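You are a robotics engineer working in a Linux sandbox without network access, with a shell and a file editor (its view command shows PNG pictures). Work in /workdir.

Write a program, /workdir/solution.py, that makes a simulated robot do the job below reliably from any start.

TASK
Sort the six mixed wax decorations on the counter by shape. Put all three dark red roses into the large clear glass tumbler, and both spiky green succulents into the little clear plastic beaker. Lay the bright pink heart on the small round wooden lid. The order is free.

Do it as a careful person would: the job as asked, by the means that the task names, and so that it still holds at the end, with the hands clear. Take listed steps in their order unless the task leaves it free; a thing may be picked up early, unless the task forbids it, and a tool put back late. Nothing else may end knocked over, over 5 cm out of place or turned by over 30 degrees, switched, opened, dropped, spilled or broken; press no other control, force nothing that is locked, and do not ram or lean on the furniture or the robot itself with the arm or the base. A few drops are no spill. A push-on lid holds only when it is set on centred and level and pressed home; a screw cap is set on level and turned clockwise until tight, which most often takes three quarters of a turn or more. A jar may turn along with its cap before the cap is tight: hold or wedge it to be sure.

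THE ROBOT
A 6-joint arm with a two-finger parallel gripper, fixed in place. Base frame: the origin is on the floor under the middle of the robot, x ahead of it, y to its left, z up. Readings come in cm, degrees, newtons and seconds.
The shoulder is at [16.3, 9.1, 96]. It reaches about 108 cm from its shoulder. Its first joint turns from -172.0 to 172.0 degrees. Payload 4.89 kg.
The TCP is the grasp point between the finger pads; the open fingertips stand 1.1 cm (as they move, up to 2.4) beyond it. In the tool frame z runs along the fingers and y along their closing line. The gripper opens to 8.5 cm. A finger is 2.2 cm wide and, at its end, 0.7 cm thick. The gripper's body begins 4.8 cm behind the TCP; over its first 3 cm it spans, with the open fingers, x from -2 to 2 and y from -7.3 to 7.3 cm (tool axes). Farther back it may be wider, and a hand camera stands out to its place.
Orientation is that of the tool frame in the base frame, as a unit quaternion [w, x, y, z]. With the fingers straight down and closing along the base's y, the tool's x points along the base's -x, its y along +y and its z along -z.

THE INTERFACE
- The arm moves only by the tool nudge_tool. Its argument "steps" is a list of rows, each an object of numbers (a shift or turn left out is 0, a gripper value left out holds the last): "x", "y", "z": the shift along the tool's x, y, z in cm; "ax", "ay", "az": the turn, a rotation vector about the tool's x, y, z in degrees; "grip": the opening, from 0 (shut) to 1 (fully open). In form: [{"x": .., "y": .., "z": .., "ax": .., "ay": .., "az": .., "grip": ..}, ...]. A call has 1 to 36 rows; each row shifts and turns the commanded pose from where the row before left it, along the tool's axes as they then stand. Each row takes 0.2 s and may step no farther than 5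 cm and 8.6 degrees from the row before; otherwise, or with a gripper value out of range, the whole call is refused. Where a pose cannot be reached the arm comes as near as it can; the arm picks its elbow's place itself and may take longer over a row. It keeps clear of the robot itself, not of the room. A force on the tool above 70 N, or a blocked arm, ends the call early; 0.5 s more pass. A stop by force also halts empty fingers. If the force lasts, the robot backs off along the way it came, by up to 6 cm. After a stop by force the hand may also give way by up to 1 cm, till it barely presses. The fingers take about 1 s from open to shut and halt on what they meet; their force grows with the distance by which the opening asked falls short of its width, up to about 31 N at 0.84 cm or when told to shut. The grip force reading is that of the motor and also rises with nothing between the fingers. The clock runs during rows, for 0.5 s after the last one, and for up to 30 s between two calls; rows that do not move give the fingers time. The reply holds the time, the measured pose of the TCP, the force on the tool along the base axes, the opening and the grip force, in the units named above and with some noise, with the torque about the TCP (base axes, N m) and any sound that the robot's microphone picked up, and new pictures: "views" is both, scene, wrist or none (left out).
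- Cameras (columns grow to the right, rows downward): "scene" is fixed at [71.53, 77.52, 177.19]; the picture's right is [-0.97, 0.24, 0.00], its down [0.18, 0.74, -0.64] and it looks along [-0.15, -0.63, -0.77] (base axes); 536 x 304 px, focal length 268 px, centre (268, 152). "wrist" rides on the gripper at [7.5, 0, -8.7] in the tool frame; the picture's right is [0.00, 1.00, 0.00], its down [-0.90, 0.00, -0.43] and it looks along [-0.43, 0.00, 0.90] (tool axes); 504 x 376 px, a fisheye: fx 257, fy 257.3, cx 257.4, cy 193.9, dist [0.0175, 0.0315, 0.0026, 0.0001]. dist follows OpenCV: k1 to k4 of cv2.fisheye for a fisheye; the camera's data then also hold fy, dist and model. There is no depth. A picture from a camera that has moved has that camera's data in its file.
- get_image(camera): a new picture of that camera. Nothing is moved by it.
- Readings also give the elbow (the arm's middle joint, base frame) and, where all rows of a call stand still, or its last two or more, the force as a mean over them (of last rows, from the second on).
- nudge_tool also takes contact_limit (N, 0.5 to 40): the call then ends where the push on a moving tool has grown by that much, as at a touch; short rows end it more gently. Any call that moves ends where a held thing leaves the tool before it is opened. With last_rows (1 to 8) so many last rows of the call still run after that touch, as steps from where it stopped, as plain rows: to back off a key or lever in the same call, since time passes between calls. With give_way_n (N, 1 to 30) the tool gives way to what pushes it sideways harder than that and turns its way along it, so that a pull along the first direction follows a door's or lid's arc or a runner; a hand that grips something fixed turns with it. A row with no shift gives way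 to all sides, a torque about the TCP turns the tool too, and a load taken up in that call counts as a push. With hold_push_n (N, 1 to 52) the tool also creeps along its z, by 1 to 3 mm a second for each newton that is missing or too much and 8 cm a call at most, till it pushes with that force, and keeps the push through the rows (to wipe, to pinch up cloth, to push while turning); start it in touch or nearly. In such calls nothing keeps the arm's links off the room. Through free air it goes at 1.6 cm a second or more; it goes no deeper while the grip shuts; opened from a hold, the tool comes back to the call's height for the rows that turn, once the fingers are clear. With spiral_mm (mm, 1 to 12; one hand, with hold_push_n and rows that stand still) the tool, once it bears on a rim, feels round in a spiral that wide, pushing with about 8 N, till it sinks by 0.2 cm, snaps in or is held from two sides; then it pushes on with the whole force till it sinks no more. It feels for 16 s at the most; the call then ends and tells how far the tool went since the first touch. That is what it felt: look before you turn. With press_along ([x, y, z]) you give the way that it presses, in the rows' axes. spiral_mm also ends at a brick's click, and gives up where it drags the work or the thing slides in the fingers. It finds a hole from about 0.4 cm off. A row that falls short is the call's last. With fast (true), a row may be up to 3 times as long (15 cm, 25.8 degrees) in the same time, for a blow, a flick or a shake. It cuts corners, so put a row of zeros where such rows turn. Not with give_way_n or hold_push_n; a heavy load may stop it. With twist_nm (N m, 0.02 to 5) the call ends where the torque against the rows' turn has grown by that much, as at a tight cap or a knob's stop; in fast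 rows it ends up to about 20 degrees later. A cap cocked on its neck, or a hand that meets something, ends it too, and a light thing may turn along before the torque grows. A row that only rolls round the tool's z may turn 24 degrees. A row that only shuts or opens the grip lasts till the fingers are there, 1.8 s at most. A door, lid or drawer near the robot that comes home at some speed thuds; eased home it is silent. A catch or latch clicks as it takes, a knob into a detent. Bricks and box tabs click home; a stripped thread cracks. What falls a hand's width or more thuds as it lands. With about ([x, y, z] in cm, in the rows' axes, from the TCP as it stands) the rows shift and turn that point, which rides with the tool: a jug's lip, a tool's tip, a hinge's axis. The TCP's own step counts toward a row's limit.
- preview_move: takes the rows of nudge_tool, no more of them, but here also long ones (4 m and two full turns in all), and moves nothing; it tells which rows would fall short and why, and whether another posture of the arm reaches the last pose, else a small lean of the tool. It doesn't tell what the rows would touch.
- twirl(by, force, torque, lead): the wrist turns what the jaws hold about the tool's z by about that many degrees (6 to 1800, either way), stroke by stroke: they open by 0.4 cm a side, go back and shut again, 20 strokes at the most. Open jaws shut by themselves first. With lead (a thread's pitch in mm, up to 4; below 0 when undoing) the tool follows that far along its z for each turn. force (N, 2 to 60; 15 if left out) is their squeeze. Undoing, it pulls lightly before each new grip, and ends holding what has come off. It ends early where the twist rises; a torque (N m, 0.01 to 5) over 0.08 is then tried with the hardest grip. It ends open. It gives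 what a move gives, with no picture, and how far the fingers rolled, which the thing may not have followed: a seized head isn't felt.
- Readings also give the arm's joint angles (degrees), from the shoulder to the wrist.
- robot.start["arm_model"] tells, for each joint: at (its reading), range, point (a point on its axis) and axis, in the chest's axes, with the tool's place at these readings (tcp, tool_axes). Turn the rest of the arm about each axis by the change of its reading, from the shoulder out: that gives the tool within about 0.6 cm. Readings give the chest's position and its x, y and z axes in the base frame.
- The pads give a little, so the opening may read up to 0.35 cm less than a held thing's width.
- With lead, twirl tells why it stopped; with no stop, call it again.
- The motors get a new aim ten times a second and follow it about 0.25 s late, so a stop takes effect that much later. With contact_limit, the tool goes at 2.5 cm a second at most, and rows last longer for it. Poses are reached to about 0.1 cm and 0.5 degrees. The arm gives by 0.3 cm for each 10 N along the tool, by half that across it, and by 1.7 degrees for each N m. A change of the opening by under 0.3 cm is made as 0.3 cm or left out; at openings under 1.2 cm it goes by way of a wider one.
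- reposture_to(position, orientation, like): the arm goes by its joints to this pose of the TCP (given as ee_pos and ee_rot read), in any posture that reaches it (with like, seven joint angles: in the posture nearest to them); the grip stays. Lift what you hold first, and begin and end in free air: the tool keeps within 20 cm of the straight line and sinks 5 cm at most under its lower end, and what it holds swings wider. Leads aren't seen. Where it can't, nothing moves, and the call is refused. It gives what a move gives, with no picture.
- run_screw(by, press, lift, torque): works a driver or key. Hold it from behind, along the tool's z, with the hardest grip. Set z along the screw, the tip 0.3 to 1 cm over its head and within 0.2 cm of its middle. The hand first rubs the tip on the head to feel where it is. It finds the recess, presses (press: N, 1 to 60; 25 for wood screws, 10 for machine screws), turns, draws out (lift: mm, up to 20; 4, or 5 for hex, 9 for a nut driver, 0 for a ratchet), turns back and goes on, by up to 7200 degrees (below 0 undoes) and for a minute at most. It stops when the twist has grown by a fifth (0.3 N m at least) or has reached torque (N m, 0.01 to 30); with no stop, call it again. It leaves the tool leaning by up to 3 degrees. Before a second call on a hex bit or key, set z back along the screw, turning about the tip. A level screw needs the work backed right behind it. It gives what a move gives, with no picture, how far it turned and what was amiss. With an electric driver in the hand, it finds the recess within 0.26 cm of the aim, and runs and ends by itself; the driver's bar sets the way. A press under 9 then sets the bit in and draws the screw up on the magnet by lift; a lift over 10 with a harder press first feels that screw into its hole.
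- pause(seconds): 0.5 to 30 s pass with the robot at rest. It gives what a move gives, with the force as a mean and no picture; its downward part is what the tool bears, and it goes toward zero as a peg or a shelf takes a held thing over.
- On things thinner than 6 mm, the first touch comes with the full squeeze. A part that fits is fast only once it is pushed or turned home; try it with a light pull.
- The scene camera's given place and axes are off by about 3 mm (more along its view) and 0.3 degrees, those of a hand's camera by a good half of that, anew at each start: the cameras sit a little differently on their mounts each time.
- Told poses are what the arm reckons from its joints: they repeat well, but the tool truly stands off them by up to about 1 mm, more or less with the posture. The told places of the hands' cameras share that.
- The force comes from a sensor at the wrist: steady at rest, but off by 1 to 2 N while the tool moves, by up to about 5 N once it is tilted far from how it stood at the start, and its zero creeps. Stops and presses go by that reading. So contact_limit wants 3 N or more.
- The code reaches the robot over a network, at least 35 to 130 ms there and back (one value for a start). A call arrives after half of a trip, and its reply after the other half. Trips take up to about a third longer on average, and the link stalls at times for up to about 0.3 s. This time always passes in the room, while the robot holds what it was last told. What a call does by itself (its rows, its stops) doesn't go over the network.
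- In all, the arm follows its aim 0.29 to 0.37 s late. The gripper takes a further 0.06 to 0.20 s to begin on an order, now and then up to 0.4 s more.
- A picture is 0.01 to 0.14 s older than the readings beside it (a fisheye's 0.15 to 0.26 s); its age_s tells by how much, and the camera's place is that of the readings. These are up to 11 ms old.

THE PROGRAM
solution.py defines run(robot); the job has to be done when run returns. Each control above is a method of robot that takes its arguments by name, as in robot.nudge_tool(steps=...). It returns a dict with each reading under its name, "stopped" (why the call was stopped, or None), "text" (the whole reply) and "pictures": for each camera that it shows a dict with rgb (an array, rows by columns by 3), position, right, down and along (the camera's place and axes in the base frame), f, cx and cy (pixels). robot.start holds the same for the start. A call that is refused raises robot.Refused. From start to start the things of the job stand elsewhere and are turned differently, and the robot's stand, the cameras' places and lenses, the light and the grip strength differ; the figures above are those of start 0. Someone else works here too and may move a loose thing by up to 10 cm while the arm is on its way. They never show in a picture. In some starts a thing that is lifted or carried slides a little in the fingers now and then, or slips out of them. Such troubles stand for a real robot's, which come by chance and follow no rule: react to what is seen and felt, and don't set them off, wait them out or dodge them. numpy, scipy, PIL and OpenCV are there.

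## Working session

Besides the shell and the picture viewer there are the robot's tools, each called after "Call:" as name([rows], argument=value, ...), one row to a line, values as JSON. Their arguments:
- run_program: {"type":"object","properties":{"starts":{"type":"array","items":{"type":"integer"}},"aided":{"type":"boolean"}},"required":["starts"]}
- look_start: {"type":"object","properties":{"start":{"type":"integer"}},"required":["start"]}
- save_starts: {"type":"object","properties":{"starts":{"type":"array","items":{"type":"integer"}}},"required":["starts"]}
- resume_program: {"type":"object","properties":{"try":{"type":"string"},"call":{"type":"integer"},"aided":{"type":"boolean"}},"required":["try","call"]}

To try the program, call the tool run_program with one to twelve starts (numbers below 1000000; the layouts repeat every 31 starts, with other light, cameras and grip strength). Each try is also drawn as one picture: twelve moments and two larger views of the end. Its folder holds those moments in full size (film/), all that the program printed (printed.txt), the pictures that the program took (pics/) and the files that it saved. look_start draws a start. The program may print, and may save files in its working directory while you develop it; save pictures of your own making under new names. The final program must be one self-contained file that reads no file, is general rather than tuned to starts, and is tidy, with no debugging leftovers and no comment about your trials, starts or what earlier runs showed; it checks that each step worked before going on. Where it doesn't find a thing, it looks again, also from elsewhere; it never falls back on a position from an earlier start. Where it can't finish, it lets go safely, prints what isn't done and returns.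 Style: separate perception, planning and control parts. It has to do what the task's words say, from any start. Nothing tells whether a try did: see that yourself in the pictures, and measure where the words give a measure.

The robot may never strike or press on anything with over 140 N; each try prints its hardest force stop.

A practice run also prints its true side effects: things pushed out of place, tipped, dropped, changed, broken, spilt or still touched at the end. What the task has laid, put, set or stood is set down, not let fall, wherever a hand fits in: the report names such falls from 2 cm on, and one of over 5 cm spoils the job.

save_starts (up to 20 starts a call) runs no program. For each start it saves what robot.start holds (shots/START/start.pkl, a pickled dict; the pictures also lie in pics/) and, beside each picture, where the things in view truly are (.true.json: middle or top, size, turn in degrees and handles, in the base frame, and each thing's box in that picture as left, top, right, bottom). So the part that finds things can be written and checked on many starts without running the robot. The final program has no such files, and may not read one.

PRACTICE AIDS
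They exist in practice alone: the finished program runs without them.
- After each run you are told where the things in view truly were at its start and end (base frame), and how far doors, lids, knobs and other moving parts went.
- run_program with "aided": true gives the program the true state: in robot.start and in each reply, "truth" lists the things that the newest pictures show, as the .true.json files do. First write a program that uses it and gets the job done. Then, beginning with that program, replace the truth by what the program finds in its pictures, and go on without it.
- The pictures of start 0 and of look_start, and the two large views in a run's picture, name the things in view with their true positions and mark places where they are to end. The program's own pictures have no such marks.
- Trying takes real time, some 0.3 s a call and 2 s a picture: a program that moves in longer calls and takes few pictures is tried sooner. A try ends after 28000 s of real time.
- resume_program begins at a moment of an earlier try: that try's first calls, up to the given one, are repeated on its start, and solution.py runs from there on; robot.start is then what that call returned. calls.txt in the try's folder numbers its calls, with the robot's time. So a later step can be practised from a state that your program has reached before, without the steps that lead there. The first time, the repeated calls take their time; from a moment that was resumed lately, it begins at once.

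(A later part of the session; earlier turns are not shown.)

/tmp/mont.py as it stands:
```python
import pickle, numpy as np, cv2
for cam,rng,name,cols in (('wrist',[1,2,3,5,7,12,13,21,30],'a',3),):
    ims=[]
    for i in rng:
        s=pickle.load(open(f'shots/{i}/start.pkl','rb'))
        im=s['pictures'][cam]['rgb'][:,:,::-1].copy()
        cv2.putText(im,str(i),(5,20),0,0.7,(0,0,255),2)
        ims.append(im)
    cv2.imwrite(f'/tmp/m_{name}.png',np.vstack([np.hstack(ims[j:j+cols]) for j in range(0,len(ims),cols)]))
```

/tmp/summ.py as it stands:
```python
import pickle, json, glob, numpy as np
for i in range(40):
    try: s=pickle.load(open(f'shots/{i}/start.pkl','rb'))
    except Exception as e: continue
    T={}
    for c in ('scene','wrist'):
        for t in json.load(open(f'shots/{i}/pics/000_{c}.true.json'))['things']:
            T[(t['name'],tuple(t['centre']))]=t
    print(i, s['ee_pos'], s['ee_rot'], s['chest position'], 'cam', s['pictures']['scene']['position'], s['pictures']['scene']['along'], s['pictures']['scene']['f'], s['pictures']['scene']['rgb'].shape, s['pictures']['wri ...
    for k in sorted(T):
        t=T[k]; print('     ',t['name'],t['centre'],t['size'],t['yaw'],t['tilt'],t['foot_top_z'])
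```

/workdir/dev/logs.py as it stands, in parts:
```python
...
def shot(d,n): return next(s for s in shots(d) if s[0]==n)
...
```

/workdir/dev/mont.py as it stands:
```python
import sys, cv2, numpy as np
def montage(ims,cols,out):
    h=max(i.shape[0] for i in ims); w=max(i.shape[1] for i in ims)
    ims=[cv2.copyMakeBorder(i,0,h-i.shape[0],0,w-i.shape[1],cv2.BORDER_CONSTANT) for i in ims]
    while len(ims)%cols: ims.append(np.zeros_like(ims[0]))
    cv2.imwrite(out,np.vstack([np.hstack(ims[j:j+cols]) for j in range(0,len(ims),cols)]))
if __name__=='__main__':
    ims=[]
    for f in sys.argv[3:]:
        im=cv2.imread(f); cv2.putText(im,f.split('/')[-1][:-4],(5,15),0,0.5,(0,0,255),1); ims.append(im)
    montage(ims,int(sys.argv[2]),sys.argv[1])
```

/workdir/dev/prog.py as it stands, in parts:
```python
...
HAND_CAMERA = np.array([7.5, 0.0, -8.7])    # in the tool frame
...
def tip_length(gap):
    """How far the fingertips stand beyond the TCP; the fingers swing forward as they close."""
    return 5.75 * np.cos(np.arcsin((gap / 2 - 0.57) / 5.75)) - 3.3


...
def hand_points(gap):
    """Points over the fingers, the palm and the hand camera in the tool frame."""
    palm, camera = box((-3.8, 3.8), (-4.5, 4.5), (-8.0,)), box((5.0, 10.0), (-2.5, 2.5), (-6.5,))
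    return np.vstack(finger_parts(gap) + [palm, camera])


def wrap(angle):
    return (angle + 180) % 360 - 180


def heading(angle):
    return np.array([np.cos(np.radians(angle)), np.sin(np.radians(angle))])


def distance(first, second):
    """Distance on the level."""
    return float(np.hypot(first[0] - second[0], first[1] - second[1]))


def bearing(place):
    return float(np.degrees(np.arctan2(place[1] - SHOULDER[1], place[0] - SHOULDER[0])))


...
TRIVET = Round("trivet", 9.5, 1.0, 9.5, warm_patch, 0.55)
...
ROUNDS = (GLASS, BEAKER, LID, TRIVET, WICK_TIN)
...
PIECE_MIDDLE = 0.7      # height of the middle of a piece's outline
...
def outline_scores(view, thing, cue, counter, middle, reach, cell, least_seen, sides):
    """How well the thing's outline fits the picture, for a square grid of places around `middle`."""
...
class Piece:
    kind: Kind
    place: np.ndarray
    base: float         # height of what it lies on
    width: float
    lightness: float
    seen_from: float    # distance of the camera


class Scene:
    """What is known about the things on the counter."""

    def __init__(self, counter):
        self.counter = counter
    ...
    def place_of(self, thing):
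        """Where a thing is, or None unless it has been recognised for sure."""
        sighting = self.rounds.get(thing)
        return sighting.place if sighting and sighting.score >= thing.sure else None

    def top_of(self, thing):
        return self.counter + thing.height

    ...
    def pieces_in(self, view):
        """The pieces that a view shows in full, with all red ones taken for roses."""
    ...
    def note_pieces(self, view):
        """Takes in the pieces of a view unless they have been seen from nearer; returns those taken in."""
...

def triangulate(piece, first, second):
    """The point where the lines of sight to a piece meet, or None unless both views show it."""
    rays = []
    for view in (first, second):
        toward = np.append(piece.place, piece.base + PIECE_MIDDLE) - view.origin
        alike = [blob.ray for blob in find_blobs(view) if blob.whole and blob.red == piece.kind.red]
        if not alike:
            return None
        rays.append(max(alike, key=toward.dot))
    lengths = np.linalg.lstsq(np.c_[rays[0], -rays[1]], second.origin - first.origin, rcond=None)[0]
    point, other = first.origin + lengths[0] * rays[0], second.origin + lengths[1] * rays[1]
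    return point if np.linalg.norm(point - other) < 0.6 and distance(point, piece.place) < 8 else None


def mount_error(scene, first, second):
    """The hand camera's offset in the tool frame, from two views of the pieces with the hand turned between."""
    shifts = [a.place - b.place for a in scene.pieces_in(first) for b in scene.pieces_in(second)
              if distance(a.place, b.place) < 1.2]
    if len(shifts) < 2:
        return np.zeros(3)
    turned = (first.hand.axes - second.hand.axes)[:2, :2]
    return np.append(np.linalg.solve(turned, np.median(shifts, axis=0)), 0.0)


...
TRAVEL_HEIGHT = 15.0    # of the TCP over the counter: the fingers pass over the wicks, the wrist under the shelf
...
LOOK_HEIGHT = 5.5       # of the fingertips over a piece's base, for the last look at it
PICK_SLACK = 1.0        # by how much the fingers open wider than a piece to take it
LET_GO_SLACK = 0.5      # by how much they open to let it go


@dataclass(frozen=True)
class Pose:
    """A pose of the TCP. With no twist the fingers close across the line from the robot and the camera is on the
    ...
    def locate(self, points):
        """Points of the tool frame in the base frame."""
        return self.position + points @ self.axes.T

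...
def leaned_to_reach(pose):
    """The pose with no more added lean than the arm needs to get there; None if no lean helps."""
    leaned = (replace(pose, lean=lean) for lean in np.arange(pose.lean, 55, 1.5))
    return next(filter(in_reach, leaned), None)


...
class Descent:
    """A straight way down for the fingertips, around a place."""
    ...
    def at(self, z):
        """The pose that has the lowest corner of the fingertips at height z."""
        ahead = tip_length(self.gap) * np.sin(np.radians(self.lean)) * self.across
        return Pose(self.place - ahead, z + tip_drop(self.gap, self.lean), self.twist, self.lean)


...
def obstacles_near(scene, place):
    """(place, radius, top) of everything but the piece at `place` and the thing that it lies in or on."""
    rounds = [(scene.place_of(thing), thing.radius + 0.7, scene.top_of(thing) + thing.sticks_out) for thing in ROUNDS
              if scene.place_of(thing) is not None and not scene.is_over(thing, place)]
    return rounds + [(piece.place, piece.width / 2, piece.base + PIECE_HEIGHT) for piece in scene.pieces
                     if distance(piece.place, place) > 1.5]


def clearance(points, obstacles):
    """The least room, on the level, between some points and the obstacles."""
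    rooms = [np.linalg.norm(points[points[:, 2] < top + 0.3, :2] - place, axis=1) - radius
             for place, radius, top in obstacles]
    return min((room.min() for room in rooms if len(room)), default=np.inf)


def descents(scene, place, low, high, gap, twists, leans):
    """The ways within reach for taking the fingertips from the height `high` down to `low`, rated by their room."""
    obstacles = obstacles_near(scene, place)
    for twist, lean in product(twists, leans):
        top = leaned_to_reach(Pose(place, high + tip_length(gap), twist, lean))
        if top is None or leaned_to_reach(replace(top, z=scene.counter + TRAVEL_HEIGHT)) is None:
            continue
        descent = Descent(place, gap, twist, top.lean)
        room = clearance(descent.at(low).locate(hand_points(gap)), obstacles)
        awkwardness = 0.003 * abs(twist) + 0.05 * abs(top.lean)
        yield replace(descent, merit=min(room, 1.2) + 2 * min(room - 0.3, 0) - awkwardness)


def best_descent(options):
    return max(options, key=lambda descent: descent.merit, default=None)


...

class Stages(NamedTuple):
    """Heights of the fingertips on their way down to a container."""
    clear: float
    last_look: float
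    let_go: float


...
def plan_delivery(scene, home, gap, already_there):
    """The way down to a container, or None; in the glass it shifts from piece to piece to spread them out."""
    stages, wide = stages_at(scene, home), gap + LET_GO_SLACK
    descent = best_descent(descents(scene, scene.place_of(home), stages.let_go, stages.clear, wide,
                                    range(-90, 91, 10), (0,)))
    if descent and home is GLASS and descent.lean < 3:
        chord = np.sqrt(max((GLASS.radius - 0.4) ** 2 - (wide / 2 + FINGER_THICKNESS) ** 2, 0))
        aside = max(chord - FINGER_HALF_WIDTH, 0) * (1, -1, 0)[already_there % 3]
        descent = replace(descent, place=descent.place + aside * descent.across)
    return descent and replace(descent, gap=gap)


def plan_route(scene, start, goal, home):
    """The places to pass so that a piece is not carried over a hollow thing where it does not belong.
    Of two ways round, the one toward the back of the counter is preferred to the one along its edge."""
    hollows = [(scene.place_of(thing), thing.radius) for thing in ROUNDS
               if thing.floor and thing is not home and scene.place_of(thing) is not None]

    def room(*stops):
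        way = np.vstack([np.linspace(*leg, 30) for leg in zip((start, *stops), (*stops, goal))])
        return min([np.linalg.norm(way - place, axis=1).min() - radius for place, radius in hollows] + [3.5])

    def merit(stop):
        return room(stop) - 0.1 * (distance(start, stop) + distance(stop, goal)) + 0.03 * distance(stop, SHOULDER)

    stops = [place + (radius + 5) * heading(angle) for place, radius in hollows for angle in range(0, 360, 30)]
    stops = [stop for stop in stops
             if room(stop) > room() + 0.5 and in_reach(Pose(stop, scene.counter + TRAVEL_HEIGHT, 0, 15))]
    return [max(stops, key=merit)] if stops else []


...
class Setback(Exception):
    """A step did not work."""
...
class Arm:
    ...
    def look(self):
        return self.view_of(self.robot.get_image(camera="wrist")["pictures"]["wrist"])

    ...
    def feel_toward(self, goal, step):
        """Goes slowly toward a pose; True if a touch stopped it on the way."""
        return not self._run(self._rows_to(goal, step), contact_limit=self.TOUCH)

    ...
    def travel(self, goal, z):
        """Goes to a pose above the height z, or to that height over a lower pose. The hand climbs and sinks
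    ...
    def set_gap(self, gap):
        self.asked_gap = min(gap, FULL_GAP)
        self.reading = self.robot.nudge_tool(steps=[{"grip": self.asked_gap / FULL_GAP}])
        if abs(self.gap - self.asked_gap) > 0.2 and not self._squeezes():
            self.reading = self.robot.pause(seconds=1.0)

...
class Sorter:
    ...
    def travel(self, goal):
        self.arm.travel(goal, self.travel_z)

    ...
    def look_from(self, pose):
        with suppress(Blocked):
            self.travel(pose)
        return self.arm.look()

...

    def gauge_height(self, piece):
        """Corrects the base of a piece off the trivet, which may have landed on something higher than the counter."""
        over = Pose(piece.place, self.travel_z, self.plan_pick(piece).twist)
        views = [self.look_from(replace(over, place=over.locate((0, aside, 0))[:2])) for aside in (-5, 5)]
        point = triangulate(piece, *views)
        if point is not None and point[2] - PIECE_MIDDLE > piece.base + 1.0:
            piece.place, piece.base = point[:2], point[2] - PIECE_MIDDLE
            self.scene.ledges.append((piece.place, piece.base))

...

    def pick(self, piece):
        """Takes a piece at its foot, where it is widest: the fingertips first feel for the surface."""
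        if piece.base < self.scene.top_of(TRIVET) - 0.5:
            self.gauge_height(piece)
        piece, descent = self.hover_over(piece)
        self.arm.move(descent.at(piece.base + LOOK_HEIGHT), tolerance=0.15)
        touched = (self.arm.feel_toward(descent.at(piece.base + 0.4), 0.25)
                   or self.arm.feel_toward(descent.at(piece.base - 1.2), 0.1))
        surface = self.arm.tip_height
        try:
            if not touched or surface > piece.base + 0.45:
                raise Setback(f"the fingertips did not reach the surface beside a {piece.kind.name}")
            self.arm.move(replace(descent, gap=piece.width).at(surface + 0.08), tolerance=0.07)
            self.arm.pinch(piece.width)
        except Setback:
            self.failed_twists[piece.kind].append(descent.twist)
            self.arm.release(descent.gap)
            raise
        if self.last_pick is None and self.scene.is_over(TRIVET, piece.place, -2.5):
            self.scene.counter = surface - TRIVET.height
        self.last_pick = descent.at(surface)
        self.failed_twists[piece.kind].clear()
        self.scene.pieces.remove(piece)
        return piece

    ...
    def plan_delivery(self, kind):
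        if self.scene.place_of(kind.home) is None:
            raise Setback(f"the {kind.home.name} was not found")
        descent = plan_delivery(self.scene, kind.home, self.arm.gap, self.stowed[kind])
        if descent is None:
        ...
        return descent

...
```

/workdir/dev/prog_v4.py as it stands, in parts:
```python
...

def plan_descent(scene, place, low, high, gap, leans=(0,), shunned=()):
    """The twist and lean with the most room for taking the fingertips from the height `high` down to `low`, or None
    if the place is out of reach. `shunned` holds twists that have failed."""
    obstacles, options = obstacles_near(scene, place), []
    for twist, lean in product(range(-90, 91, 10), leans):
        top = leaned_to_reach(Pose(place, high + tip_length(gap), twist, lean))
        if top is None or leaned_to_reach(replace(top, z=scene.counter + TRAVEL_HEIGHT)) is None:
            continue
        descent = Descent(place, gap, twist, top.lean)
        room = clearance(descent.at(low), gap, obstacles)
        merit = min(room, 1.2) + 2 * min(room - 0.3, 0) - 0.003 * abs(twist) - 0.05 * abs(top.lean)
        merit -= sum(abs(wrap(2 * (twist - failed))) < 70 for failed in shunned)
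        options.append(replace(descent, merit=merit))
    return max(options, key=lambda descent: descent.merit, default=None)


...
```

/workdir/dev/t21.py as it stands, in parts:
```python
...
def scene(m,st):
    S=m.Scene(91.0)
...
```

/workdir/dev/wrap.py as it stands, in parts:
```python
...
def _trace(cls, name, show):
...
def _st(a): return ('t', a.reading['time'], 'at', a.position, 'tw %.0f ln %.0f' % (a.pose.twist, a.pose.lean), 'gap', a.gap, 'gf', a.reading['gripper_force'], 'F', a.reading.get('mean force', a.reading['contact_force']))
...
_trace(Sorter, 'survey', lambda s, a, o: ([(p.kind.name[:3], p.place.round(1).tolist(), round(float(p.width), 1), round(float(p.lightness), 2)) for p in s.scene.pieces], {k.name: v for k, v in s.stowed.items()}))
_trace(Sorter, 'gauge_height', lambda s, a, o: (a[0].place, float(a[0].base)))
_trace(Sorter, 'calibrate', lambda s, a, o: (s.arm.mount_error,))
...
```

View /tmp/m.png

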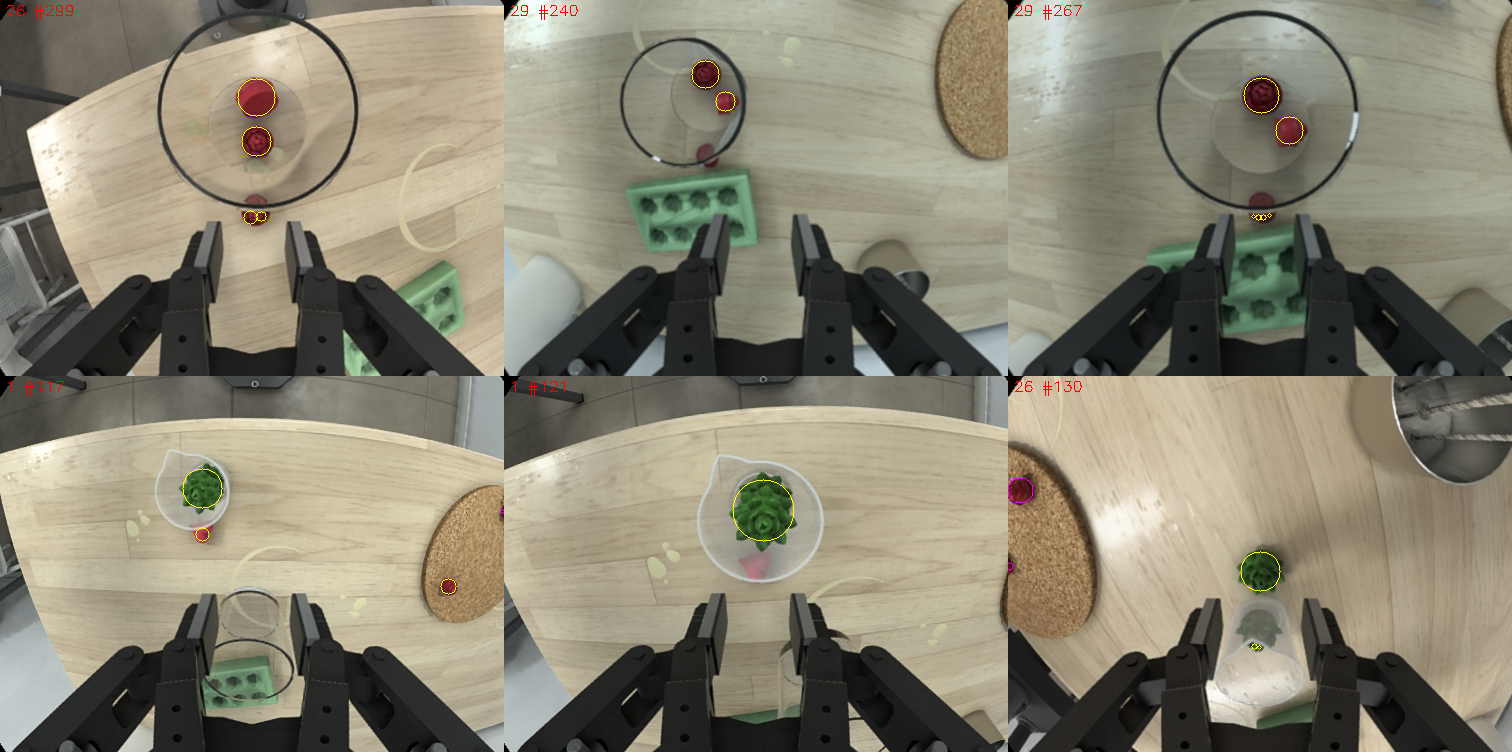

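```bash
cd /workdir; python3 - <<'E'
p='/workdir/dev/prog.py'; s=open(p).read()
def rep(a,b):
    global s
    assert s.count(a)==1,(s.count(a),a); s=s.replace(a,b)
def between(a,b,new):
    global s
    i=s.index(a); j=s.index(b,i); s=s[:i]+new+s[j:]
rep('''    seen_from: float    # distance of the camera

''','''    seen_from: float    # distance of the camera

    @property
    def middle(self):
        return np.append(self.place, self.base + PIECE_MIDDLE)

''')
between('def triangulate(','def mount_error(','''def triangulate(scene, piece, first, second):
    """The point where the lines of sight to a piece meet, and its width; None unless both views show it."""
    matches = []
    for view in (first, second):
        alike = [seen for seen in scene.pieces_in(view) if seen.kind.red == piece.kind.red]
        if not alike:
            return None
        matches.append(min(alike, key=lambda seen: distance(seen.place, piece.place)))
    rays = matches[0].middle - first.origin, matches[1].middle - second.origin
    shares = np.linalg.lstsq(np.c_[rays[0], -rays[1]], second.origin - first.origin, rcond=None)[0]
    point, other = first.origin + shares[0] * rays[0], second.origin + shares[1] * rays[1]
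    if np.linalg.norm(point - other) > 0.6 or distance(point, piece.place) > 5:
        return None
    return point, max(seen.width for seen in matches)


''')
rep('''LET_GO_SLACK = 0.5      # by how much they open to let it go
''','''LET_GO_SLACK = 0.5      # by how much they open to let it go
ALL_TWISTS = range(-170, 151, 10)
NEAR_TWISTS = range(-90, 91, 10)    # those that keep the camera off the far side
''')
between('def descents(','class Stages(','''def hollow_things(scene, but=None):
    """(place, radius, top) of the things that a piece could fall into or be hidden behind."""
    return [(scene.place_of(thing), thing.radius, scene.top_of(thing)) for thing in ROUNDS
            if thing.floor and thing is not but and scene.place_of(thing) is not None]


def sight_room(scene, piece, pose):
    """By how much the hand camera's view of a piece passes clear of the hollow things; below 0 it is hidden."""
    line = np.linspace(pose.locate(HAND_CAMERA), piece.middle, 30)
    return clearance(line, hollow_things(scene)) - piece.width / 3


def plan_lookouts(scene, piece):
    """Two poses side by side above a piece, with as free a view of it as can be had."""
    def pair(twist):
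        over = Pose(piece.place, scene.counter + TRAVEL_HEIGHT, twist)
        return [replace(over, place=over.locate((0, aside, 0))[:2]) for aside in (-4.5, 4.5)]

    def merit(poses):
        poses = [leaned_to_reach(pose) for pose in poses]
        if not all(poses):
            return -np.inf
        return min(1.0, *(sight_room(scene, piece, pose) for pose in poses)) - 0.002 * abs(poses[0].twist)

    return max(map(pair, ALL_TWISTS), key=merit)


def plan_descent(scene, place, low, high, gap, twists, leans=(0,), shunned=()):
    """The twist and lean with the most room for taking the fingertips from the height `high` down to `low`, or None
    if the place is out of reach. `shunned` holds twists that have failed."""
    obstacles, options = obstacles_near(scene, place), []
    for twist, lean in product(twists, leans):
        top = leaned_to_reach(Pose(place, high + tip_length(gap), twist, lean))
        if top is None or leaned_to_reach(replace(top, z=scene.counter + TRAVEL_HEIGHT)) is None:
            continue
        descent = Descent(place, gap, twist, top.lean)
        room = clearance(descent.at(low).locate(hand_points(gap)), obstacles)
        merit = min(room, 1.2) + 2 * min(room - 0.3, 0) - 0.003 * abs(twist) - 0.05 * abs(top.lean)
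        merit -= sum(abs(wrap(2 * (twist - failed))) < 70 for failed in shunned)
        options.append(replace(descent, merit=merit))
    return max(options, key=lambda descent: descent.merit, default=None)


def plan_pick(scene, piece, shunned):
    return plan_descent(scene, piece.place, piece.base, piece.base + LOOK_HEIGHT, piece.width + PICK_SLACK,
                        ALL_TWISTS, (0, 15, -15), shunned)


''')
rep('''    descent = best_descent(descents(scene, scene.place_of(home), stages.let_go, stages.clear, wide,
                                    range(-90, 91, 10), (0,)))
''','''    descent = plan_descent(scene, scene.place_of(home), stages.let_go, stages.clear, wide, NEAR_TWISTS)
''')
rep('''    hollows = [(scene.place_of(thing), thing.radius) for thing in ROUNDS
               if thing.floor and thing is not home and scene.place_of(thing) is not None]
''','''    hollows = hollow_things(scene, but=home)
''')
rep("for place, radius in hollows] + [3.5])","for place, radius, _ in hollows] + [3.5])")
rep("for place, radius in hollows for angle","for place, radius, _ in hollows for angle")
between('    def gauge_height(self, piece):','    def pick(self, piece):','''    def is_hidden(self, piece):
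        """Whether a container would block the last look at a piece."""
        return sight_room(self.scene, piece, self.plan_pick(piece).at(piece.base + LOOK_HEIGHT)) < 0

    def gauge(self, piece):
        """Measures a piece from two places; it may have landed on something higher than the counter."""
        views = [self.look_from(pose) for pose in plan_lookouts(self.scene, piece)]
        measured = triangulate(self.scene, piece, *views)
        if measured:
            middle, piece.width = measured
            piece.place = middle[:2]
            if middle[2] > piece.middle[2] + 1.0:
                piece.base = middle[2] - PIECE_MIDDLE
                self.scene.ledges.append((piece.place, piece.base))

    def hover_over(self, piece):
        """Brings the open fingers low over a piece; returns the piece as last seen, and the way down to it."""
        for _ in range(3):
            descent = self.plan_pick(piece)
            pose = descent.at(piece.base + LOOK_HEIGHT)
            self.travel(pose)
            self.arm.set_gap(descent.gap)
            if self.arm.feel_toward(pose, 1.0):
                self.failed_twists[piece.kind].append(descent.twist)
                raise Setback(f"the hand met something over a {piece.kind.name}")
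            expected, piece = piece, piece if self.is_hidden(piece) else self.find_again(piece)
            if distance(piece.place, expected.place) < 0.8 and piece.width < expected.width + 0.3:
                return piece, replace(descent, place=piece.place, gap=self.arm.gap)
        raise Setback(f"a {piece.kind.name} could not be pinpointed")

    def find_again(self, piece):
        """The piece as seen from where the hand is."""
        self.scene.pieces.remove(piece)
        for seen in self.scene.note_pieces(self.arm.look()):
            if distance(seen.place, piece.place) < 2.0 and seen in self.scene.loose:
                return seen
        raise Setback(f"a {piece.kind.name} is no longer where it was")

''')
rep('''        if piece.base < self.scene.top_of(TRIVET) - 0.5:
            self.gauge_height(piece)
''','''        if piece.base < self.scene.top_of(TRIVET) - 0.5 or self.is_hidden(piece):
            self.gauge(piece)
''')
open(p,'w').write(s)
p='/workdir/dev/wrap.py'; s=open(p).read()
rep("_trace(Sorter, 'gauge_height', lambda s, a, o: (a[0].place, float(a[0].base)))","_trace(Sorter, 'gauge', lambda s, a, o: (a[0].place, float(a[0].base), float(a[0].width), *_st(s.arm)))\n_trace(Sorter, 'is_hidden', lambda s, a, o: (o,))")
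open(p,'w').write(s)
E
awk 'length>120{print FILENAME": "FNR}' dev/prog.py; python3 dev/t21.py
cat > dev/t22.py <<'E'
import sys,time; sys.path.insert(0,'/workdir/dev')
import numpy as np, prog
exec(open('/workdir/dev/t21.py').read().split('ch=0')[0])
print('hidden on trivet',sum(prog.sight_room(S,p,prog.plan_pick(S,p,()).at(97.5))<0 for S in (scene(prog,st) for st in range(31)) for p in S.pieces))
for st in (26,29,1,24):
    S=scene(prog,st)
    for thing,R in ((prog.GLASS,5.6),(prog.BEAKER,4.2)):
        out=[]
        for a in range(0,360,45):
            c=S.place_of(thing); p=prog.Piece(prog.ROSE,c+R*prog.heading(prog.bearing(c)+a),91.,2.4,-1,20)
            d=prog.plan_pick(S,p,()); L=prog.plan_lookouts(S,p)
            room=prog.clearance(d.at(91).locate(prog.hand_points(d.gap)),prog.obstacles_near(S,p.place))
            out.append('%d:(%d,%d r%.1f s%.1f|%d s%.1f)'%(a,d.twist,d.lean,room,prog.sight_room(S,p,d.at(96.5)),L[0].twist,min(prog.sight_room(S,p,prog.leaned_to_reach(l)) for l in L)))
        print(st,thing.name,' '.join(out))
E
python3 dev/t22.py
```

```text
0 186 0.036141157150268555
hidden on trivet 0
26 glass 0:(0,-15 r0.3 s-1.1|120 s1.0) 45:(40,-15 r0.3 s-1.1|-80 s1.0) 90:(80,-15 r0.2 s-1.1|-30 s1.0) 135:(-50,15 r0.3 s1.0|0 s1.0) 180:(0,15 r0.3 s1.0|0 s1.0) 225:(50,15 r0.3 s1.0|0 s1.0) 270:(-80,-15 r0.2 s-1.1|30 s1.0) 315:(-40,-15 r0.3 s-1.1|80 s1.0)
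26 beaker 0:(0,0 r0.2 s-1.8|-140 s0.8) 45:(40,0 r0.1 s-1.8|-80 s0.8) 90:(-90,0 r0.1 s0.8|-30 s0.8) 135:(-50,0 r0.1 s0.8|0 s0.8) 180:(0,0 r0.2 s0.8|0 s0.8) 225:(50,0 r0.1 s0.8|0 s0.8) 270:(-90,0 r0.1 s-1.8|30 s0.8) 315:(-40,0 r0.1 s-1.8|80 s0.8)
29 glass 0:(0,-15 r0.3 s-1.1|120 s1.0) 45:(40,-15 r0.3 s-1.1|-80 s1.0) 90:(80,-15 r0.2 s-1.1|-30 s1.0) 135:(130,-15 r0.3 s-1.1|0 s1.0) 180:(0,15 r0.3 s1.0|0 s1.0) 225:(50,15 r0.3 s1.0|0 s1.0) 270:(-80,-15 r0.2 s-1.1|30 s1.0) 315:(-40,-15 r0.3 s-1.1|80 s1.0)
29 beaker 0:(0,0 r0.2 s-1.8|120 s0.8) 45:(40,0 r0.2 s-1.8|-80 s0.8) 90:(-90,0 r0.1 s0.8|-30 s0.8) 135:(-50,0 r0.2 s0.8|0 s0.8) 180:(0,0 r0.2 s0.8|0 s0.8) 225:(50,0 r0.2 s0.8|0 s0.8) 270:(-90,0 r0.1 s-1.8|30 s0.8) 315:(-40,0 r0.2 s-1.8|80 s0.8)
1 glass 0:(0,-15 r0.3 s-1.1|120 s1.0) 45:(40,-15 r0.3 s-1.1|-80 s1.0) 90:(80,-15 r0.2 s-1.1|-30 s1.0) 135:(-50,15 r0.3 s1.0|0 s1.0) 180:(0,15 r0.3 s1.0|0 s1.0) 225:(50,15 r0.3 s1.0|0 s1.0) 270:(-80,-15 r0.2 s-1.1|30 s1.0) 315:(-40,-15 r0.3 s-1.1|80 s1.0)
1 beaker 0:(0,0 r0.2 s-1.8|120 s0.8) 45:(40,0 r0.2 s-1.8|-80 s0.8) 90:(80,0 r0.1 s-1.8|-30 s0.8) 135:(-50,0 r0.2 s0.8|0 s0.8) 180:(0,0 r0.2 s0.8|0 s0.8) 225:(50,0 r0.2 s0.8|0 s0.8) 270:(-80,0 r0.1 s-1.8|30 s0.8) 315:(-40,0 r0.2 s-1.8|80 s0.8)
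24 glass 0:(0,-9 r0.3 s-1.7|-160 s1.0) 45:(40,-15 r0.3 s-1.1|-80 s1.0) 90:(-90,15 r0.2 s1.0|-30 s1.0) 135:(-50,15 r0.3 s1.0|0 s1.0) 180:(0,15 r0.3 s1.0|0 s1.0) 225:(50,15 r0.3 s1.0|0 s1.0) 270:(-90,-15 r0.2 s-1.1|30 s1.0) 315:(-40,-15 r0.3 s-1.1|80 s1.0)
24 beaker 0:(0,0 r0.2 s-1.8|-120 s0.8) 45:(40,0 r0.2 s-1.8|-80 s0.8) 90:(-90,0 r0.1 s0.8|-30 s0.8) 135:(-50,0 r0.2 s0.8|0 s0.8) 180:(0,0 r0.2 s0.8|0 s0.8) 225:(50,0 r0.2 s0.8|0 s0.8) 270:(-90,0 r0.1 s-1.8|30 s0.8) 315:(-40,0 r0.2 s-1.8|80 s0.8)
```

```bash
cd /workdir; python3 - <<'E'
p='/workdir/dev/prog.py'; s=open(p).read()
def rep(a,b):
    global s
    assert s.count(a)==1,(s.count(a),a); s=s.replace(a,b)
rep('''ALL_TWISTS = range(-170, 151, 10)
NEAR_TWISTS = range(-90, 91, 10)    # those that keep the camera off the far side
''','''TWISTS = range(-170, 151, 10)   # as far as the last joint allows
''')
rep("map(pair, ALL_TWISTS)","map(pair, TWISTS)")
rep("gap, twists, leans=(0,)","gap, leans=(0,)")
rep("product(twists, leans)","product(TWISTS, leans)")
rep("                        ALL_TWISTS, (0, 15, -15), shunned)","                        (0, 15, -15), shunned)")
rep("wide, NEAR_TWISTS)","wide)")
open(p,'w').write(s)
E
cat > dev/t23.py <<'E'
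exec(open('/workdir/dev/t21.py').read().split('ch=0')[0])
n=0
for st in range(31):
    A,B=scene(prog,st),scene(prog_v4,st)
    for h,g in (('GLASS',2.3),('GLASS',2.9),('BEAKER',3.3),('LID',2.4)):
        x=prog.plan_delivery(A,getattr(prog,h),g,0) if A.place_of(getattr(prog,h)) is not None else None
        if x is None: print(st,h,'none'); continue
        y=prog_v4.plan_delivery(B,getattr(prog_v4,h),g,0)
        if (x.twist,x.lean)!=(y.twist,y.lean): print(st,h,x.twist,x.lean,x.merit,'was',y.twist,y.lean,y.merit)
        n+=1
print(n)
E
python3 dev/t23.py; cat dev/prog.py dev/wrap.py dev/droptest.py > solution.py; python3 -m py_compile solution.py; rm -rf __pycache__
```

```text
124
```

Call:
run_program(starts=[26,29,1,0,25], aided=true)

```text
start 26: the program ran to its end; ended at 560 s after 289 calls; force stops 0; side effects: none; picture: runs/018_start26/film.png
truly, at the start (base frame, cm): wax rose middle [55.0, 24.5, 93.0], turned 13.0 degrees; candle glass middle [60.5, -15.8, 95.6], turned -148.0 degrees; wax rose middle [60.8, 24.5, 93.0], turned 32.0 degrees; wax rose middle [68.1, 28.6, 92.9], turned 96.0 degrees; wax succulent middle [60.2, 19.0, 93.2], turned 152.0 degrees; plastic beaker middle [81.4, 11.8, 94.2], turned 78.0 degrees; wax succulent middle [66.9, 20.4, 93.1], turned 17.0 degrees; wax heart middle [57.1, 29.1, 92.7], turned -9.0 degrees; wooden candle lid middle [61.2, 41.5, 91.7], turned 109.0 degrees
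truly, at the end (base frame, cm): candle glass middle [60.3, -15.7, 95.6], turned -147.0 degrees; wax succulent middle [81.4, 11.6, 92.6], turned 120.0 degrees; plastic beaker middle [81.4, 11.7, 94.2], turned 77.0 degrees; wax succulent middle [81.5, 12.1, 94.9], turned -3.0 degrees; wax heart middle [61.4, 41.4, 93.2], turned 0.0 degrees; wooden candle lid middle [61.2, 41.5, 91.7], turned 109.0 degrees; number two cork trivet middle [62.1, 25.0, 91.5], turned -90.0 degrees
truly, parts that move: left wax counter cupboard door turns from 0 (shut) to 94 (open) degrees: 0 at the start, 0 to 0 on the way, 0 at the end; top wax counter drawer slides from 0 (shut) to 475 (open) mm: 0 at the start, 0 to 0 on the way, 0 at the end; right wax counter cupboard door turns from 0 (shut) to 94 (open) degrees: 0 at the start, 0 to 0 on the way, 0 at the end
TEST succulent mould
Setback: test.
TEST succulent beside beaker
Setback: test.
Setback: the fingers closed on nothing.
TEST rose behind glass
Setback: test.
All six decorations are sorted.

start 29: the program ran to its end; ended at 463 s after 245 calls; force stops 0; side effects: none; picture: runs/018_start29/film.png
truly, at the start (base frame, cm): wax rose middle [64.6, 37.0, 93.0], turned -179.0 degrees; candle glass middle [77.2, 1.4, 95.6], turned -157.0 degrees; wax rose middle [74.7, 28.0, 93.0], turned 80.0 degrees; wax rose middle [73.2, 38.0, 92.9], turned -90.0 degrees; wax succulent middle [68.2, 31.5, 93.2], turned -99.0 degrees; plastic beaker middle [63.0, 15.6, 94.2], turned 84.0 degrees; wax succulent middle [75.3, 33.4, 93.1], turned 110.0 degrees; wax heart middle [69.3, 39.2, 92.7], turned -3.0 degrees; wooden candle lid middle [57.5, 52.7, 91.7], turned -127.0 degrees
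truly, at the end (base frame, cm): candle glass middle [77.2, 1.4, 95.6], turned -157.0 degrees; wax succulent middle [62.8, 15.4, 94.9], turned 5.0 degrees; plastic beaker middle [62.9, 15.5, 94.2], turned 84.0 degrees; wax succulent middle [63.0, 15.1, 92.5], turned 36.0 degrees; wax heart middle [57.2, 52.9, 93.2], turned 24.0 degrees; wooden candle lid middle [57.5, 52.7, 91.7], turned -127.0 degrees; number two cork trivet middle [70.0, 32.4, 91.5], turned -90.0 degrees
truly, parts that move: top wax counter drawer slides from 0 (shut) to 475 (open) mm: 0 at the start, 0 to 0 on the way, 0 at the end; second wax counter drawer slides from 0 (shut) to 475 (open) mm: 0 at the start, 0 to 0 on the way, 0 at the end
Setback: the piece slipped out of the fingers.
TEST succulent beside beaker
Setback: test.
Setback: the piece slipped out of the fingers.
All six decorations are sorted.

start 1: the program ran to its end; ended at 574 s after 295 calls; force stops 0; side effects: none; picture: runs/018_start1/film.png
truly, at the start (base frame, cm): wax rose middle [59.5, 37.5, 93.0], turned 58.0 degrees; candle glass middle [68.5, 0.7, 95.6], turned -2.0 degrees; wax rose middle [64.1, 24.4, 93.0], turned -90.0 degrees; wax rose middle [54.1, 31.1, 92.9], turned 57.0 degrees; wax succulent middle [57.7, 24.4, 93.2], turned -90.0 degrees; plastic beaker middle [54.4, -3.5, 94.2], turned -156.0 degrees; wax succulent middle [64.6, 28.8, 93.1], turned 98.0 degrees; wax heart middle [58.5, 28.8, 92.7], turned -2.0 degrees; wooden candle lid middle [68.8, 53.9, 91.7], turned -17.0 degrees
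truly, at the end (base frame, cm): candle glass middle [68.5, 0.7, 95.6], turned -2.0 degrees; wax succulent middle [54.3, -3.6, 94.9], turned -122.0 degrees; plastic beaker middle [54.4, -3.5, 94.2], turned -155.0 degrees; wax succulent middle [54.4, -3.3, 92.5], turned 53.0 degrees; wax heart middle [68.8, 53.7, 93.2], turned 14.0 degrees; wooden candle lid middle [68.8, 53.9, 91.7], turned -17.0 degrees; number two cork trivet middle [60.9, 30.0, 91.5], turned -90.0 degrees
truly, parts that move: left wax counter cupboard door turns from 0 (shut) to 94 (open) degrees: 0 at the start, 0 to 0 on the way, 0 at the end
TEST succulent beside glass
Setback: test.
TEST heart behind beaker
Setback: test.
TEST rose mould
Setback: test.
TEST rose behind beaker
Setback: test.
All six decorations are sorted.

start 0: the program ran to its end; ended at 661 s after 318 calls; force stops 0; side effects: none; picture: runs/018_start0/film.png
truly, at the start (base frame, cm): wax rose middle [51.7, 25.8, 93.0], turned -1.0 degrees; candle glass middle [60.0, 5.8, 95.6], turned 169.0 degrees; wax rose middle [52.8, 18.8, 93.0], turned -98.0 degrees; wax rose middle [58.1, 30.6, 92.9], turned 126.0 degrees; wax succulent middle [57.3, 24.7, 93.2], turned -97.0 degrees; plastic beaker middle [83.1, 8.9, 94.2], turned -72.0 degrees; wax succulent middle [58.0, 18.9, 93.1], turned 140.0 degrees; wax heart middle [51.5, 31.0, 92.7], turned 162.0 degrees; wooden candle lid middle [77.9, 47.6, 91.7], turned 13.0 degrees
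truly, at the end (base frame, cm): candle glass middle [60.0, 5.8, 95.6], turned 169.0 degrees; wax succulent middle [82.8, 9.2, 92.6], turned -103.0 degrees; plastic beaker middle [83.0, 9.0, 94.2], turned -72.0 degrees; wax succulent middle [83.3, 8.8, 94.9], turned 28.0 degrees; wax heart middle [77.8, 47.3, 93.2], turned 154.0 degrees; wooden candle lid middle [77.9, 47.6, 91.7], turned 13.0 degrees; number two cork trivet middle [56.1, 24.9, 91.5], turned -90.0 degrees
truly, parts that move: left wax counter cupboard door turns from 0 (shut) to 94 (open) degrees: 0 at the start, 0 to 0 on the way, 0 at the end
TEST heart behind beaker
Setback: test.
TEST succulent beside glass
Setback: test.
TEST rose mould
Setback: test.
TEST rose behind beaker
Setback: test.
All six decorations are sorted.

start 25: the program ran to its end; ended at 567 s after 282 calls; force stops 0; side effects: none; picture: runs/018_start25/film.png
truly, at the start (base frame, cm): wax rose middle [50.4, 20.0, 93.0], turned -90.0 degrees; candle glass middle [62.5, -14.5, 95.6], turned -121.0 degrees; wax rose middle [56.2, 19.3, 93.0], turned -55.0 degrees; wax rose middle [57.9, 24.3, 92.9], turned -89.0 degrees; wax succulent middle [53.7, 14.4, 93.2], turned -90.0 degrees; plastic beaker middle [63.6, 1.4, 94.2], turned 124.0 degrees; wax succulent middle [61.5, 17.9, 93.1], turned -100.0 degrees; wax heart middle [53.7, 25.6, 92.7], turned -90.0 degrees; wooden candle lid middle [67.7, 44.4, 91.7], turned -19.0 degrees; decoration mould middle [76.2, -12.4, 92.1], turned -78.0 degrees
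truly, at the end (base frame, cm): candle glass middle [62.5, -14.5, 95.6], turned -121.0 degrees; wax succulent middle [63.5, 1.7, 94.9], turned -91.0 degrees; plastic beaker middle [63.6, 1.4, 94.2], turned 124.0 degrees; wax succulent middle [63.4, 1.6, 92.6], turned -93.0 degrees; wax heart middle [67.4, 44.2, 93.2], turned -76.0 degrees; wooden candle lid middle [67.7, 44.4, 91.7], turned -19.0 degrees; number two cork trivet middle [56.9, 20.0, 91.5], turned -90.0 degrees
truly, parts that move: left wax counter cupboard door turns from 0 (shut) to 94 (open) degrees: 0 at the start, 0 to 0 on the way, 0 at the end; top wax counter drawer slides from 0 (shut) to 475 (open) mm: 0 at the start, 0 to 0 on the way, 0 at the end; second wax counter drawer slides from 0 (shut) to 475 (open) mm: 0 at the start, 0 to 0 on the way, 0 at the end
TEST succulent mould
Setback: test.
TEST succulent beside beaker
Setback: test.
Setback: a rose is no longer where it was.
TEST rose behind glass
Setback: test.
All six decorations are sorted.
```

```bash
cd /workdir; cp dev/prog.py dev/prog_v5.py; python3 dev/summ.py '018_*' '017_*' | grep -v "Dropped('test\|no longer" | cut -c1-220; grep -B12 "closed on nothing" runs/018_start26/trace.txt | cut -c1-170 | tail -14
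```

```text
017_start0 n 6 ok  gf 6-18 max 30 F 2 min sc [0.79, 0.68, 0.8] lowerF 0 
    #306 Setback('the fingers closed on nothing') [51.8 25.8 94.4]  ('rose', [57.2, 18.7, 93.0], 0)
017_start1 n 6 BAD [('wax heart', [58.8, -4.5, 91.7])] gf 10-19 max 19 F 2 min sc [0.92, 0.58, 0] lowerF 0 ['#410 plastic beaker moved 0.7']
    #380 Setback('the fingertips did not reach the surface beside a r [57.5 -1.3 94.4] stopped in row 20: the ('rose', [57.3, -1.0, 91.9], 116)
017_start14 n 6 ok  gf 7-18 max 19 F 1 min sc [0.95, 0.76, 0.76] lowerF 0 
    #26 Setback('the fingers closed on nothing') [59.8  2.5 94.4]  ('heart', [62.2, 6.3, 92.7], 0)
    #195 Dropped('the piece slipped out of the fingers') [ 69.7  17.3 105.9] stopped in row 10: the ('heart', [65.7, 12.3, 91.9], 125)
017_start24 n 6 ok  gf 7-18 max 18 F 2 min sc [0.79, 0.64, 0.78] lowerF 0 
017_start25 n 6 ok  gf 8-24 max 24 F 2 min sc [0.93, 0.56, 0.8] lowerF 0 
    #87 Dropped('the piece slipped out of the fingers') [ 61.5  18.  105.9] stopped in row 5: the  ('succulent', [63.1, 17.7, 93.1], 0)
017_start26 n 6 BAD [('wax rose', [66.4, -17.6, 91.9])] gf 5-18 max 18 F 3 min sc [0.95, 0.64, 0.75] lowerF 0 
    #140 Dropped('the piece slipped out of the fingers') [ 81.3  11.8 105.9] stopped in row 24: the ('succulent', [81.1, 11.7, 92.6], 0)
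017_start27 n 6 ok  gf 9-19 max 19 F 1 min sc [0.88, 0.54, 0.76] lowerF 0 
017_start29 n 6 BAD [('wax rose', [83.1, 1.6, 91.9])] gf 9-20 max 31 F 2 min sc [0.89, 0.65, 0.85] lowerF 0 
    #243 Setback('the hand met something over a rose') [ 77.7   3.4 102.4] stopped in row 5: the  ('rose', [77.6, 3.4, 93.4], 102)
    #314 Setback('the hand met something over a rose') [ 77.8   3.3 102.4] stopped in row 5: the  ('rose', [77.6, 3.4, 93.4], 102)
018_start0 n 6 ok  gf 5-19 max 29 F 2 min sc [0.71, 0.69, 0.8] lowerF 0 
018_start1 n 6 ok  gf 10-19 max 20 F 1 min sc [0.89, 0.59, 0.82] lowerF 0 
018_start25 n 6 ok  gf 8-19 max 19 F 2 min sc [0.9, 0.56, 0.79] lowerF 0 
018_start26 n 6 ok  gf 6-18 max 18 F 2 min sc [0.95, 0.63, 0.75] lowerF 0 
    #157 Setback('the fingers closed on nothing') [60.7 24.4 94.5]  ('rose', [55.0, 24.5, 93.0], 0)
018_start29 n 6 ok  gf 8-20 max 20 F 2 min sc [0.76, 0.66, 0.86] lowerF 0 
#145 set_gap 3.33 -> 3.38 0.0 Fz 0.2
#146 feel_toward False goal z 99.83 t 284.7 at [60.74 24.4  99.83] tw 0 ln 0 gap 3.38 gf 0.0 F [-0.45, 0.49, 0.33]
#146 is_hidden False
#147 hover_over rose [60.73 24.42] 2.38 merit 1.2 light -0.99
#149 feel_toward False goal z 94.72 t 291.7 at [60.75 24.44 94.82] tw 0 ln 0 gap 3.38 gf 0.1 F [-0.18, 0.4, 0.37]
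#150 feel_toward True goal z 93.12 t 293.8 at [60.72 24.44 94.31] tw 0 ln 0 gap 3.38 gf 0.0 F [-0.2, 0.1, 0.5]
#152 set_gap 2.69 -> 2.66 0.1 Fz -0.1
#153 set_gap 2.38 -> 2.41 0.1 Fz -0.2
#154 set_gap 2.07 -> 2.09 0.0 Fz -0.2
#155 set_gap 1.76 -> 1.8 0.1 Fz -0.4
#156 set_gap 1.45 -> 1.48 0.0 Fz -0.4
#157 set_gap 3.38 -> 3.38 0.0 Fz -0.5
#157 pick RAISED Setback('the fingers closed on nothing')
```

```bash
cd /workdir; python3 - <<'E'
import glob,re,numpy as np
from collections import defaultdict
FB=defaultdict(list); AT=defaultdict(list); SV=defaultdict(list)
for d in sorted(glob.glob('runs/01[4-8]_*')):
    L=open(d+'/trace.txt').read().split('\n')
    for i,l in enumerate(L):
        m=re.match(r'#\d+ pinpoint (\S+) score (\S+) off (\S+)',l)
        if m:
            if 'find_below' in L[i+1] or 'look_at' in L[i+1]: FB[m[1]].append((float(m[2]),d[5:]))
            elif 'pinpoint' in L[i+1]: AT[m[1]].append((float(m[2]),round(float(m[2])/max(float(L[i+1].split()[4]),1e-3),2),d[5:]))
    las=[l for l in L if ' look_at ' in l]
    D=eval(las[2][las[2].index('{'):])
    for k,v in D.items(): SV[k].append((v[0],d[5:]))
for k in FB: print('find_below',k,len(FB[k]),sorted(FB[k])[:5])
for k in AT: print('is_at',k,len(AT[k]),sorted(AT[k])[:4],sorted(AT[k],key=lambda a:a[1])[:3])
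for k in SV: print('survey',k,sorted(SV[k])[:5])
E
```

```text
find_below lid 40 [(0.74, '014_start16'), (0.75, '016_start14'), (0.75, '016_start26'), (0.75, '017_start26'), (0.75, '018_start26')]
find_below beaker 77 [(0.54, '017_start27'), (0.56, '017_start25'), (0.56, '018_start25'), (0.58, '016_start25'), (0.63, '018_start26')]
find_below glass 118 [(0.76, '014_start6'), (0.76, '018_start0'), (0.81, '014_start6'), (0.81, '015_start76'), (0.82, '014_start6')]
is_at lid 80 [(0.76, 1.0, '014_start16'), (0.78, 0.99, '016_start14'), (0.78, 1.0, '014_start16'), (0.78, 1.0, '017_start14')] [(0.87, 0.98, '014_start9'), (0.78, 0.99, '016_start14'), (0.85, 1.0, '014_start12')]
is_at beaker 154 [(0.49, 1.07, '015_start80'), (0.5, 1.09, '014_start6'), (0.52, 1.18, '014_start17'), (0.53, 1.1, '014_start17')] [(0.58, 0.97, '015_start69'), (0.79, 1.0, '014_start12'), (0.71, 1.0, '014_start12')]
is_at glass 234 [(0.59, 1.0, '015_start81'), (0.62, 1.0, '014_start5'), (0.65, 1.0, '014_start12'), (0.68, 1.0, '014_start6')] [(0.98, 1.0, '014_start12'), (0.98, 1.0, '014_start12'), (0.99, 1.0, '014_start12')]
survey glass [(0.49, '017_start27'), (0.52, '018_start29'), (0.53, '016_start29'), (0.53, '017_start29'), (0.54, '014_start12')]
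survey beaker [(0.88, '017_start27'), (0.89, '017_start14'), (0.89, '018_start0'), (0.9, '014_start30'), (0.9, '015_start62')]
survey lid [(0.69, '016_start25'), (0.7, '014_start17'), (0.71, '015_start62'), (0.71, '017_start0'), (0.71, '018_start0')]
survey trivet [(0.96, '014_start17'), (0.96, '014_start3'), (0.96, '014_start30'), (0.96, '015_start64'), (0.97, '014_start12')]
survey wick tin [(0.72, '018_start1'), (0.75, '014_start6'), (0.75, '017_start1'), (0.76, '014_start5'), (0.79, '016_start1')]
```

```bash
cd /workdir; cat > dev/t24.py <<'E'
import sys,re,glob; sys.path.insert(0,'/workdir/dev')
import logs,cv2,numpy as np,prog
from mont import montage
rows=[]
for d in sorted(glob.glob('/workdir/runs/01[4-8]_*')):
    L=open(d+'/trace.txt').read().split('\n')
    for i,l in enumerate(L):
        m=re.match(r'#(\d+) pinpoint beaker score (\S+) off (\S+) \[(.*)\]',l)
        if m and 'find_below' in L[i+1]: rows.append((float(m[2]),d,int(m[1]),np.array([float(x) for x in m[4].split()])))
rows.sort(key=lambda r:r[0]); ims=[]
for sc,d,n,pl in rows[:6]:
    _,mk,last,tr,f=logs.shot(d,n); v=mk(); im=cv2.imread(f)
    t=[t for t in tr if 'beaker' in t['name']]
    parts=[prog.outline_scores(v,sh,cue,91.,pl,0.04,0.04,0.6,64).max() for sh,cue in ((prog.BEAKER,prog.pale_patch),(prog.replace(prog.BEAKER,foot=0.),prog.pale_line))]
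    print(d[14:],n,sc,np.round(parts,2),pl,t and t[0]['centre'])
    cv2.putText(im,f'{d[14:]} {sc}',(5,15),0,0.5,(0,0,255),1); ims.append(im)
montage(ims,3,'/tmp/m.png')
# false scores: search the same pictures with the true beaker masked out by choosing the best away from it
F=[]
for sc,d,n,pl in rows[::2]:
    _,mk,last,tr,f=logs.shot(d,n); v=mk()
    S=np.mean([prog.outline_scores(v,sh,cue,91.,pl,12,0.12,0.6,64) for sh,cue in ((prog.BEAKER,prog.pale_patch),(prog.replace(prog.BEAKER,foot=0.),prog.pale_line))],0)
    g=(np.arange(len(S))-len(S)//2)*0.12; R=np.hypot(*np.meshgrid(g,g))
    F.append((round(float(S[R>5.5].max()),2),round(float(S[(R>1)&(R<5.5)].max()),2)))
print('far false',sorted(f[0] for f in F)[-6:],'near false',sorted(f[1] for f in F)[-6:])
E
python3 dev/t24.py
```

```text
017_start27 115 0.54 [0.43 0.67] [ 76.24 -14.16] [76.2, -14.1, 94.2]
017_start25 110 0.56 [0.47 0.7 ] [63.53  1.47] [63.6, 1.4, 94.2]
018_start25 86 0.56 [0.49 0.68] [63.52  1.47] [63.6, 1.4, 94.2]
016_start25 85 0.58 [0.56 0.65] [63.5   1.47] [63.6, 1.4, 94.2]
018_start26 108 0.63 [0.6  0.69] [81.32 11.72] [81.4, 11.8, 94.2]
016_start26 125 0.64 [0.56 0.75] [81.3 11.7] [81.4, 11.8, 94.2]
far false [0.15, 0.15, 0.15, 0.15, 0.15, 0.17] near false [0.17, 0.17, 0.18, 0.18, 0.18, 0.18]
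```

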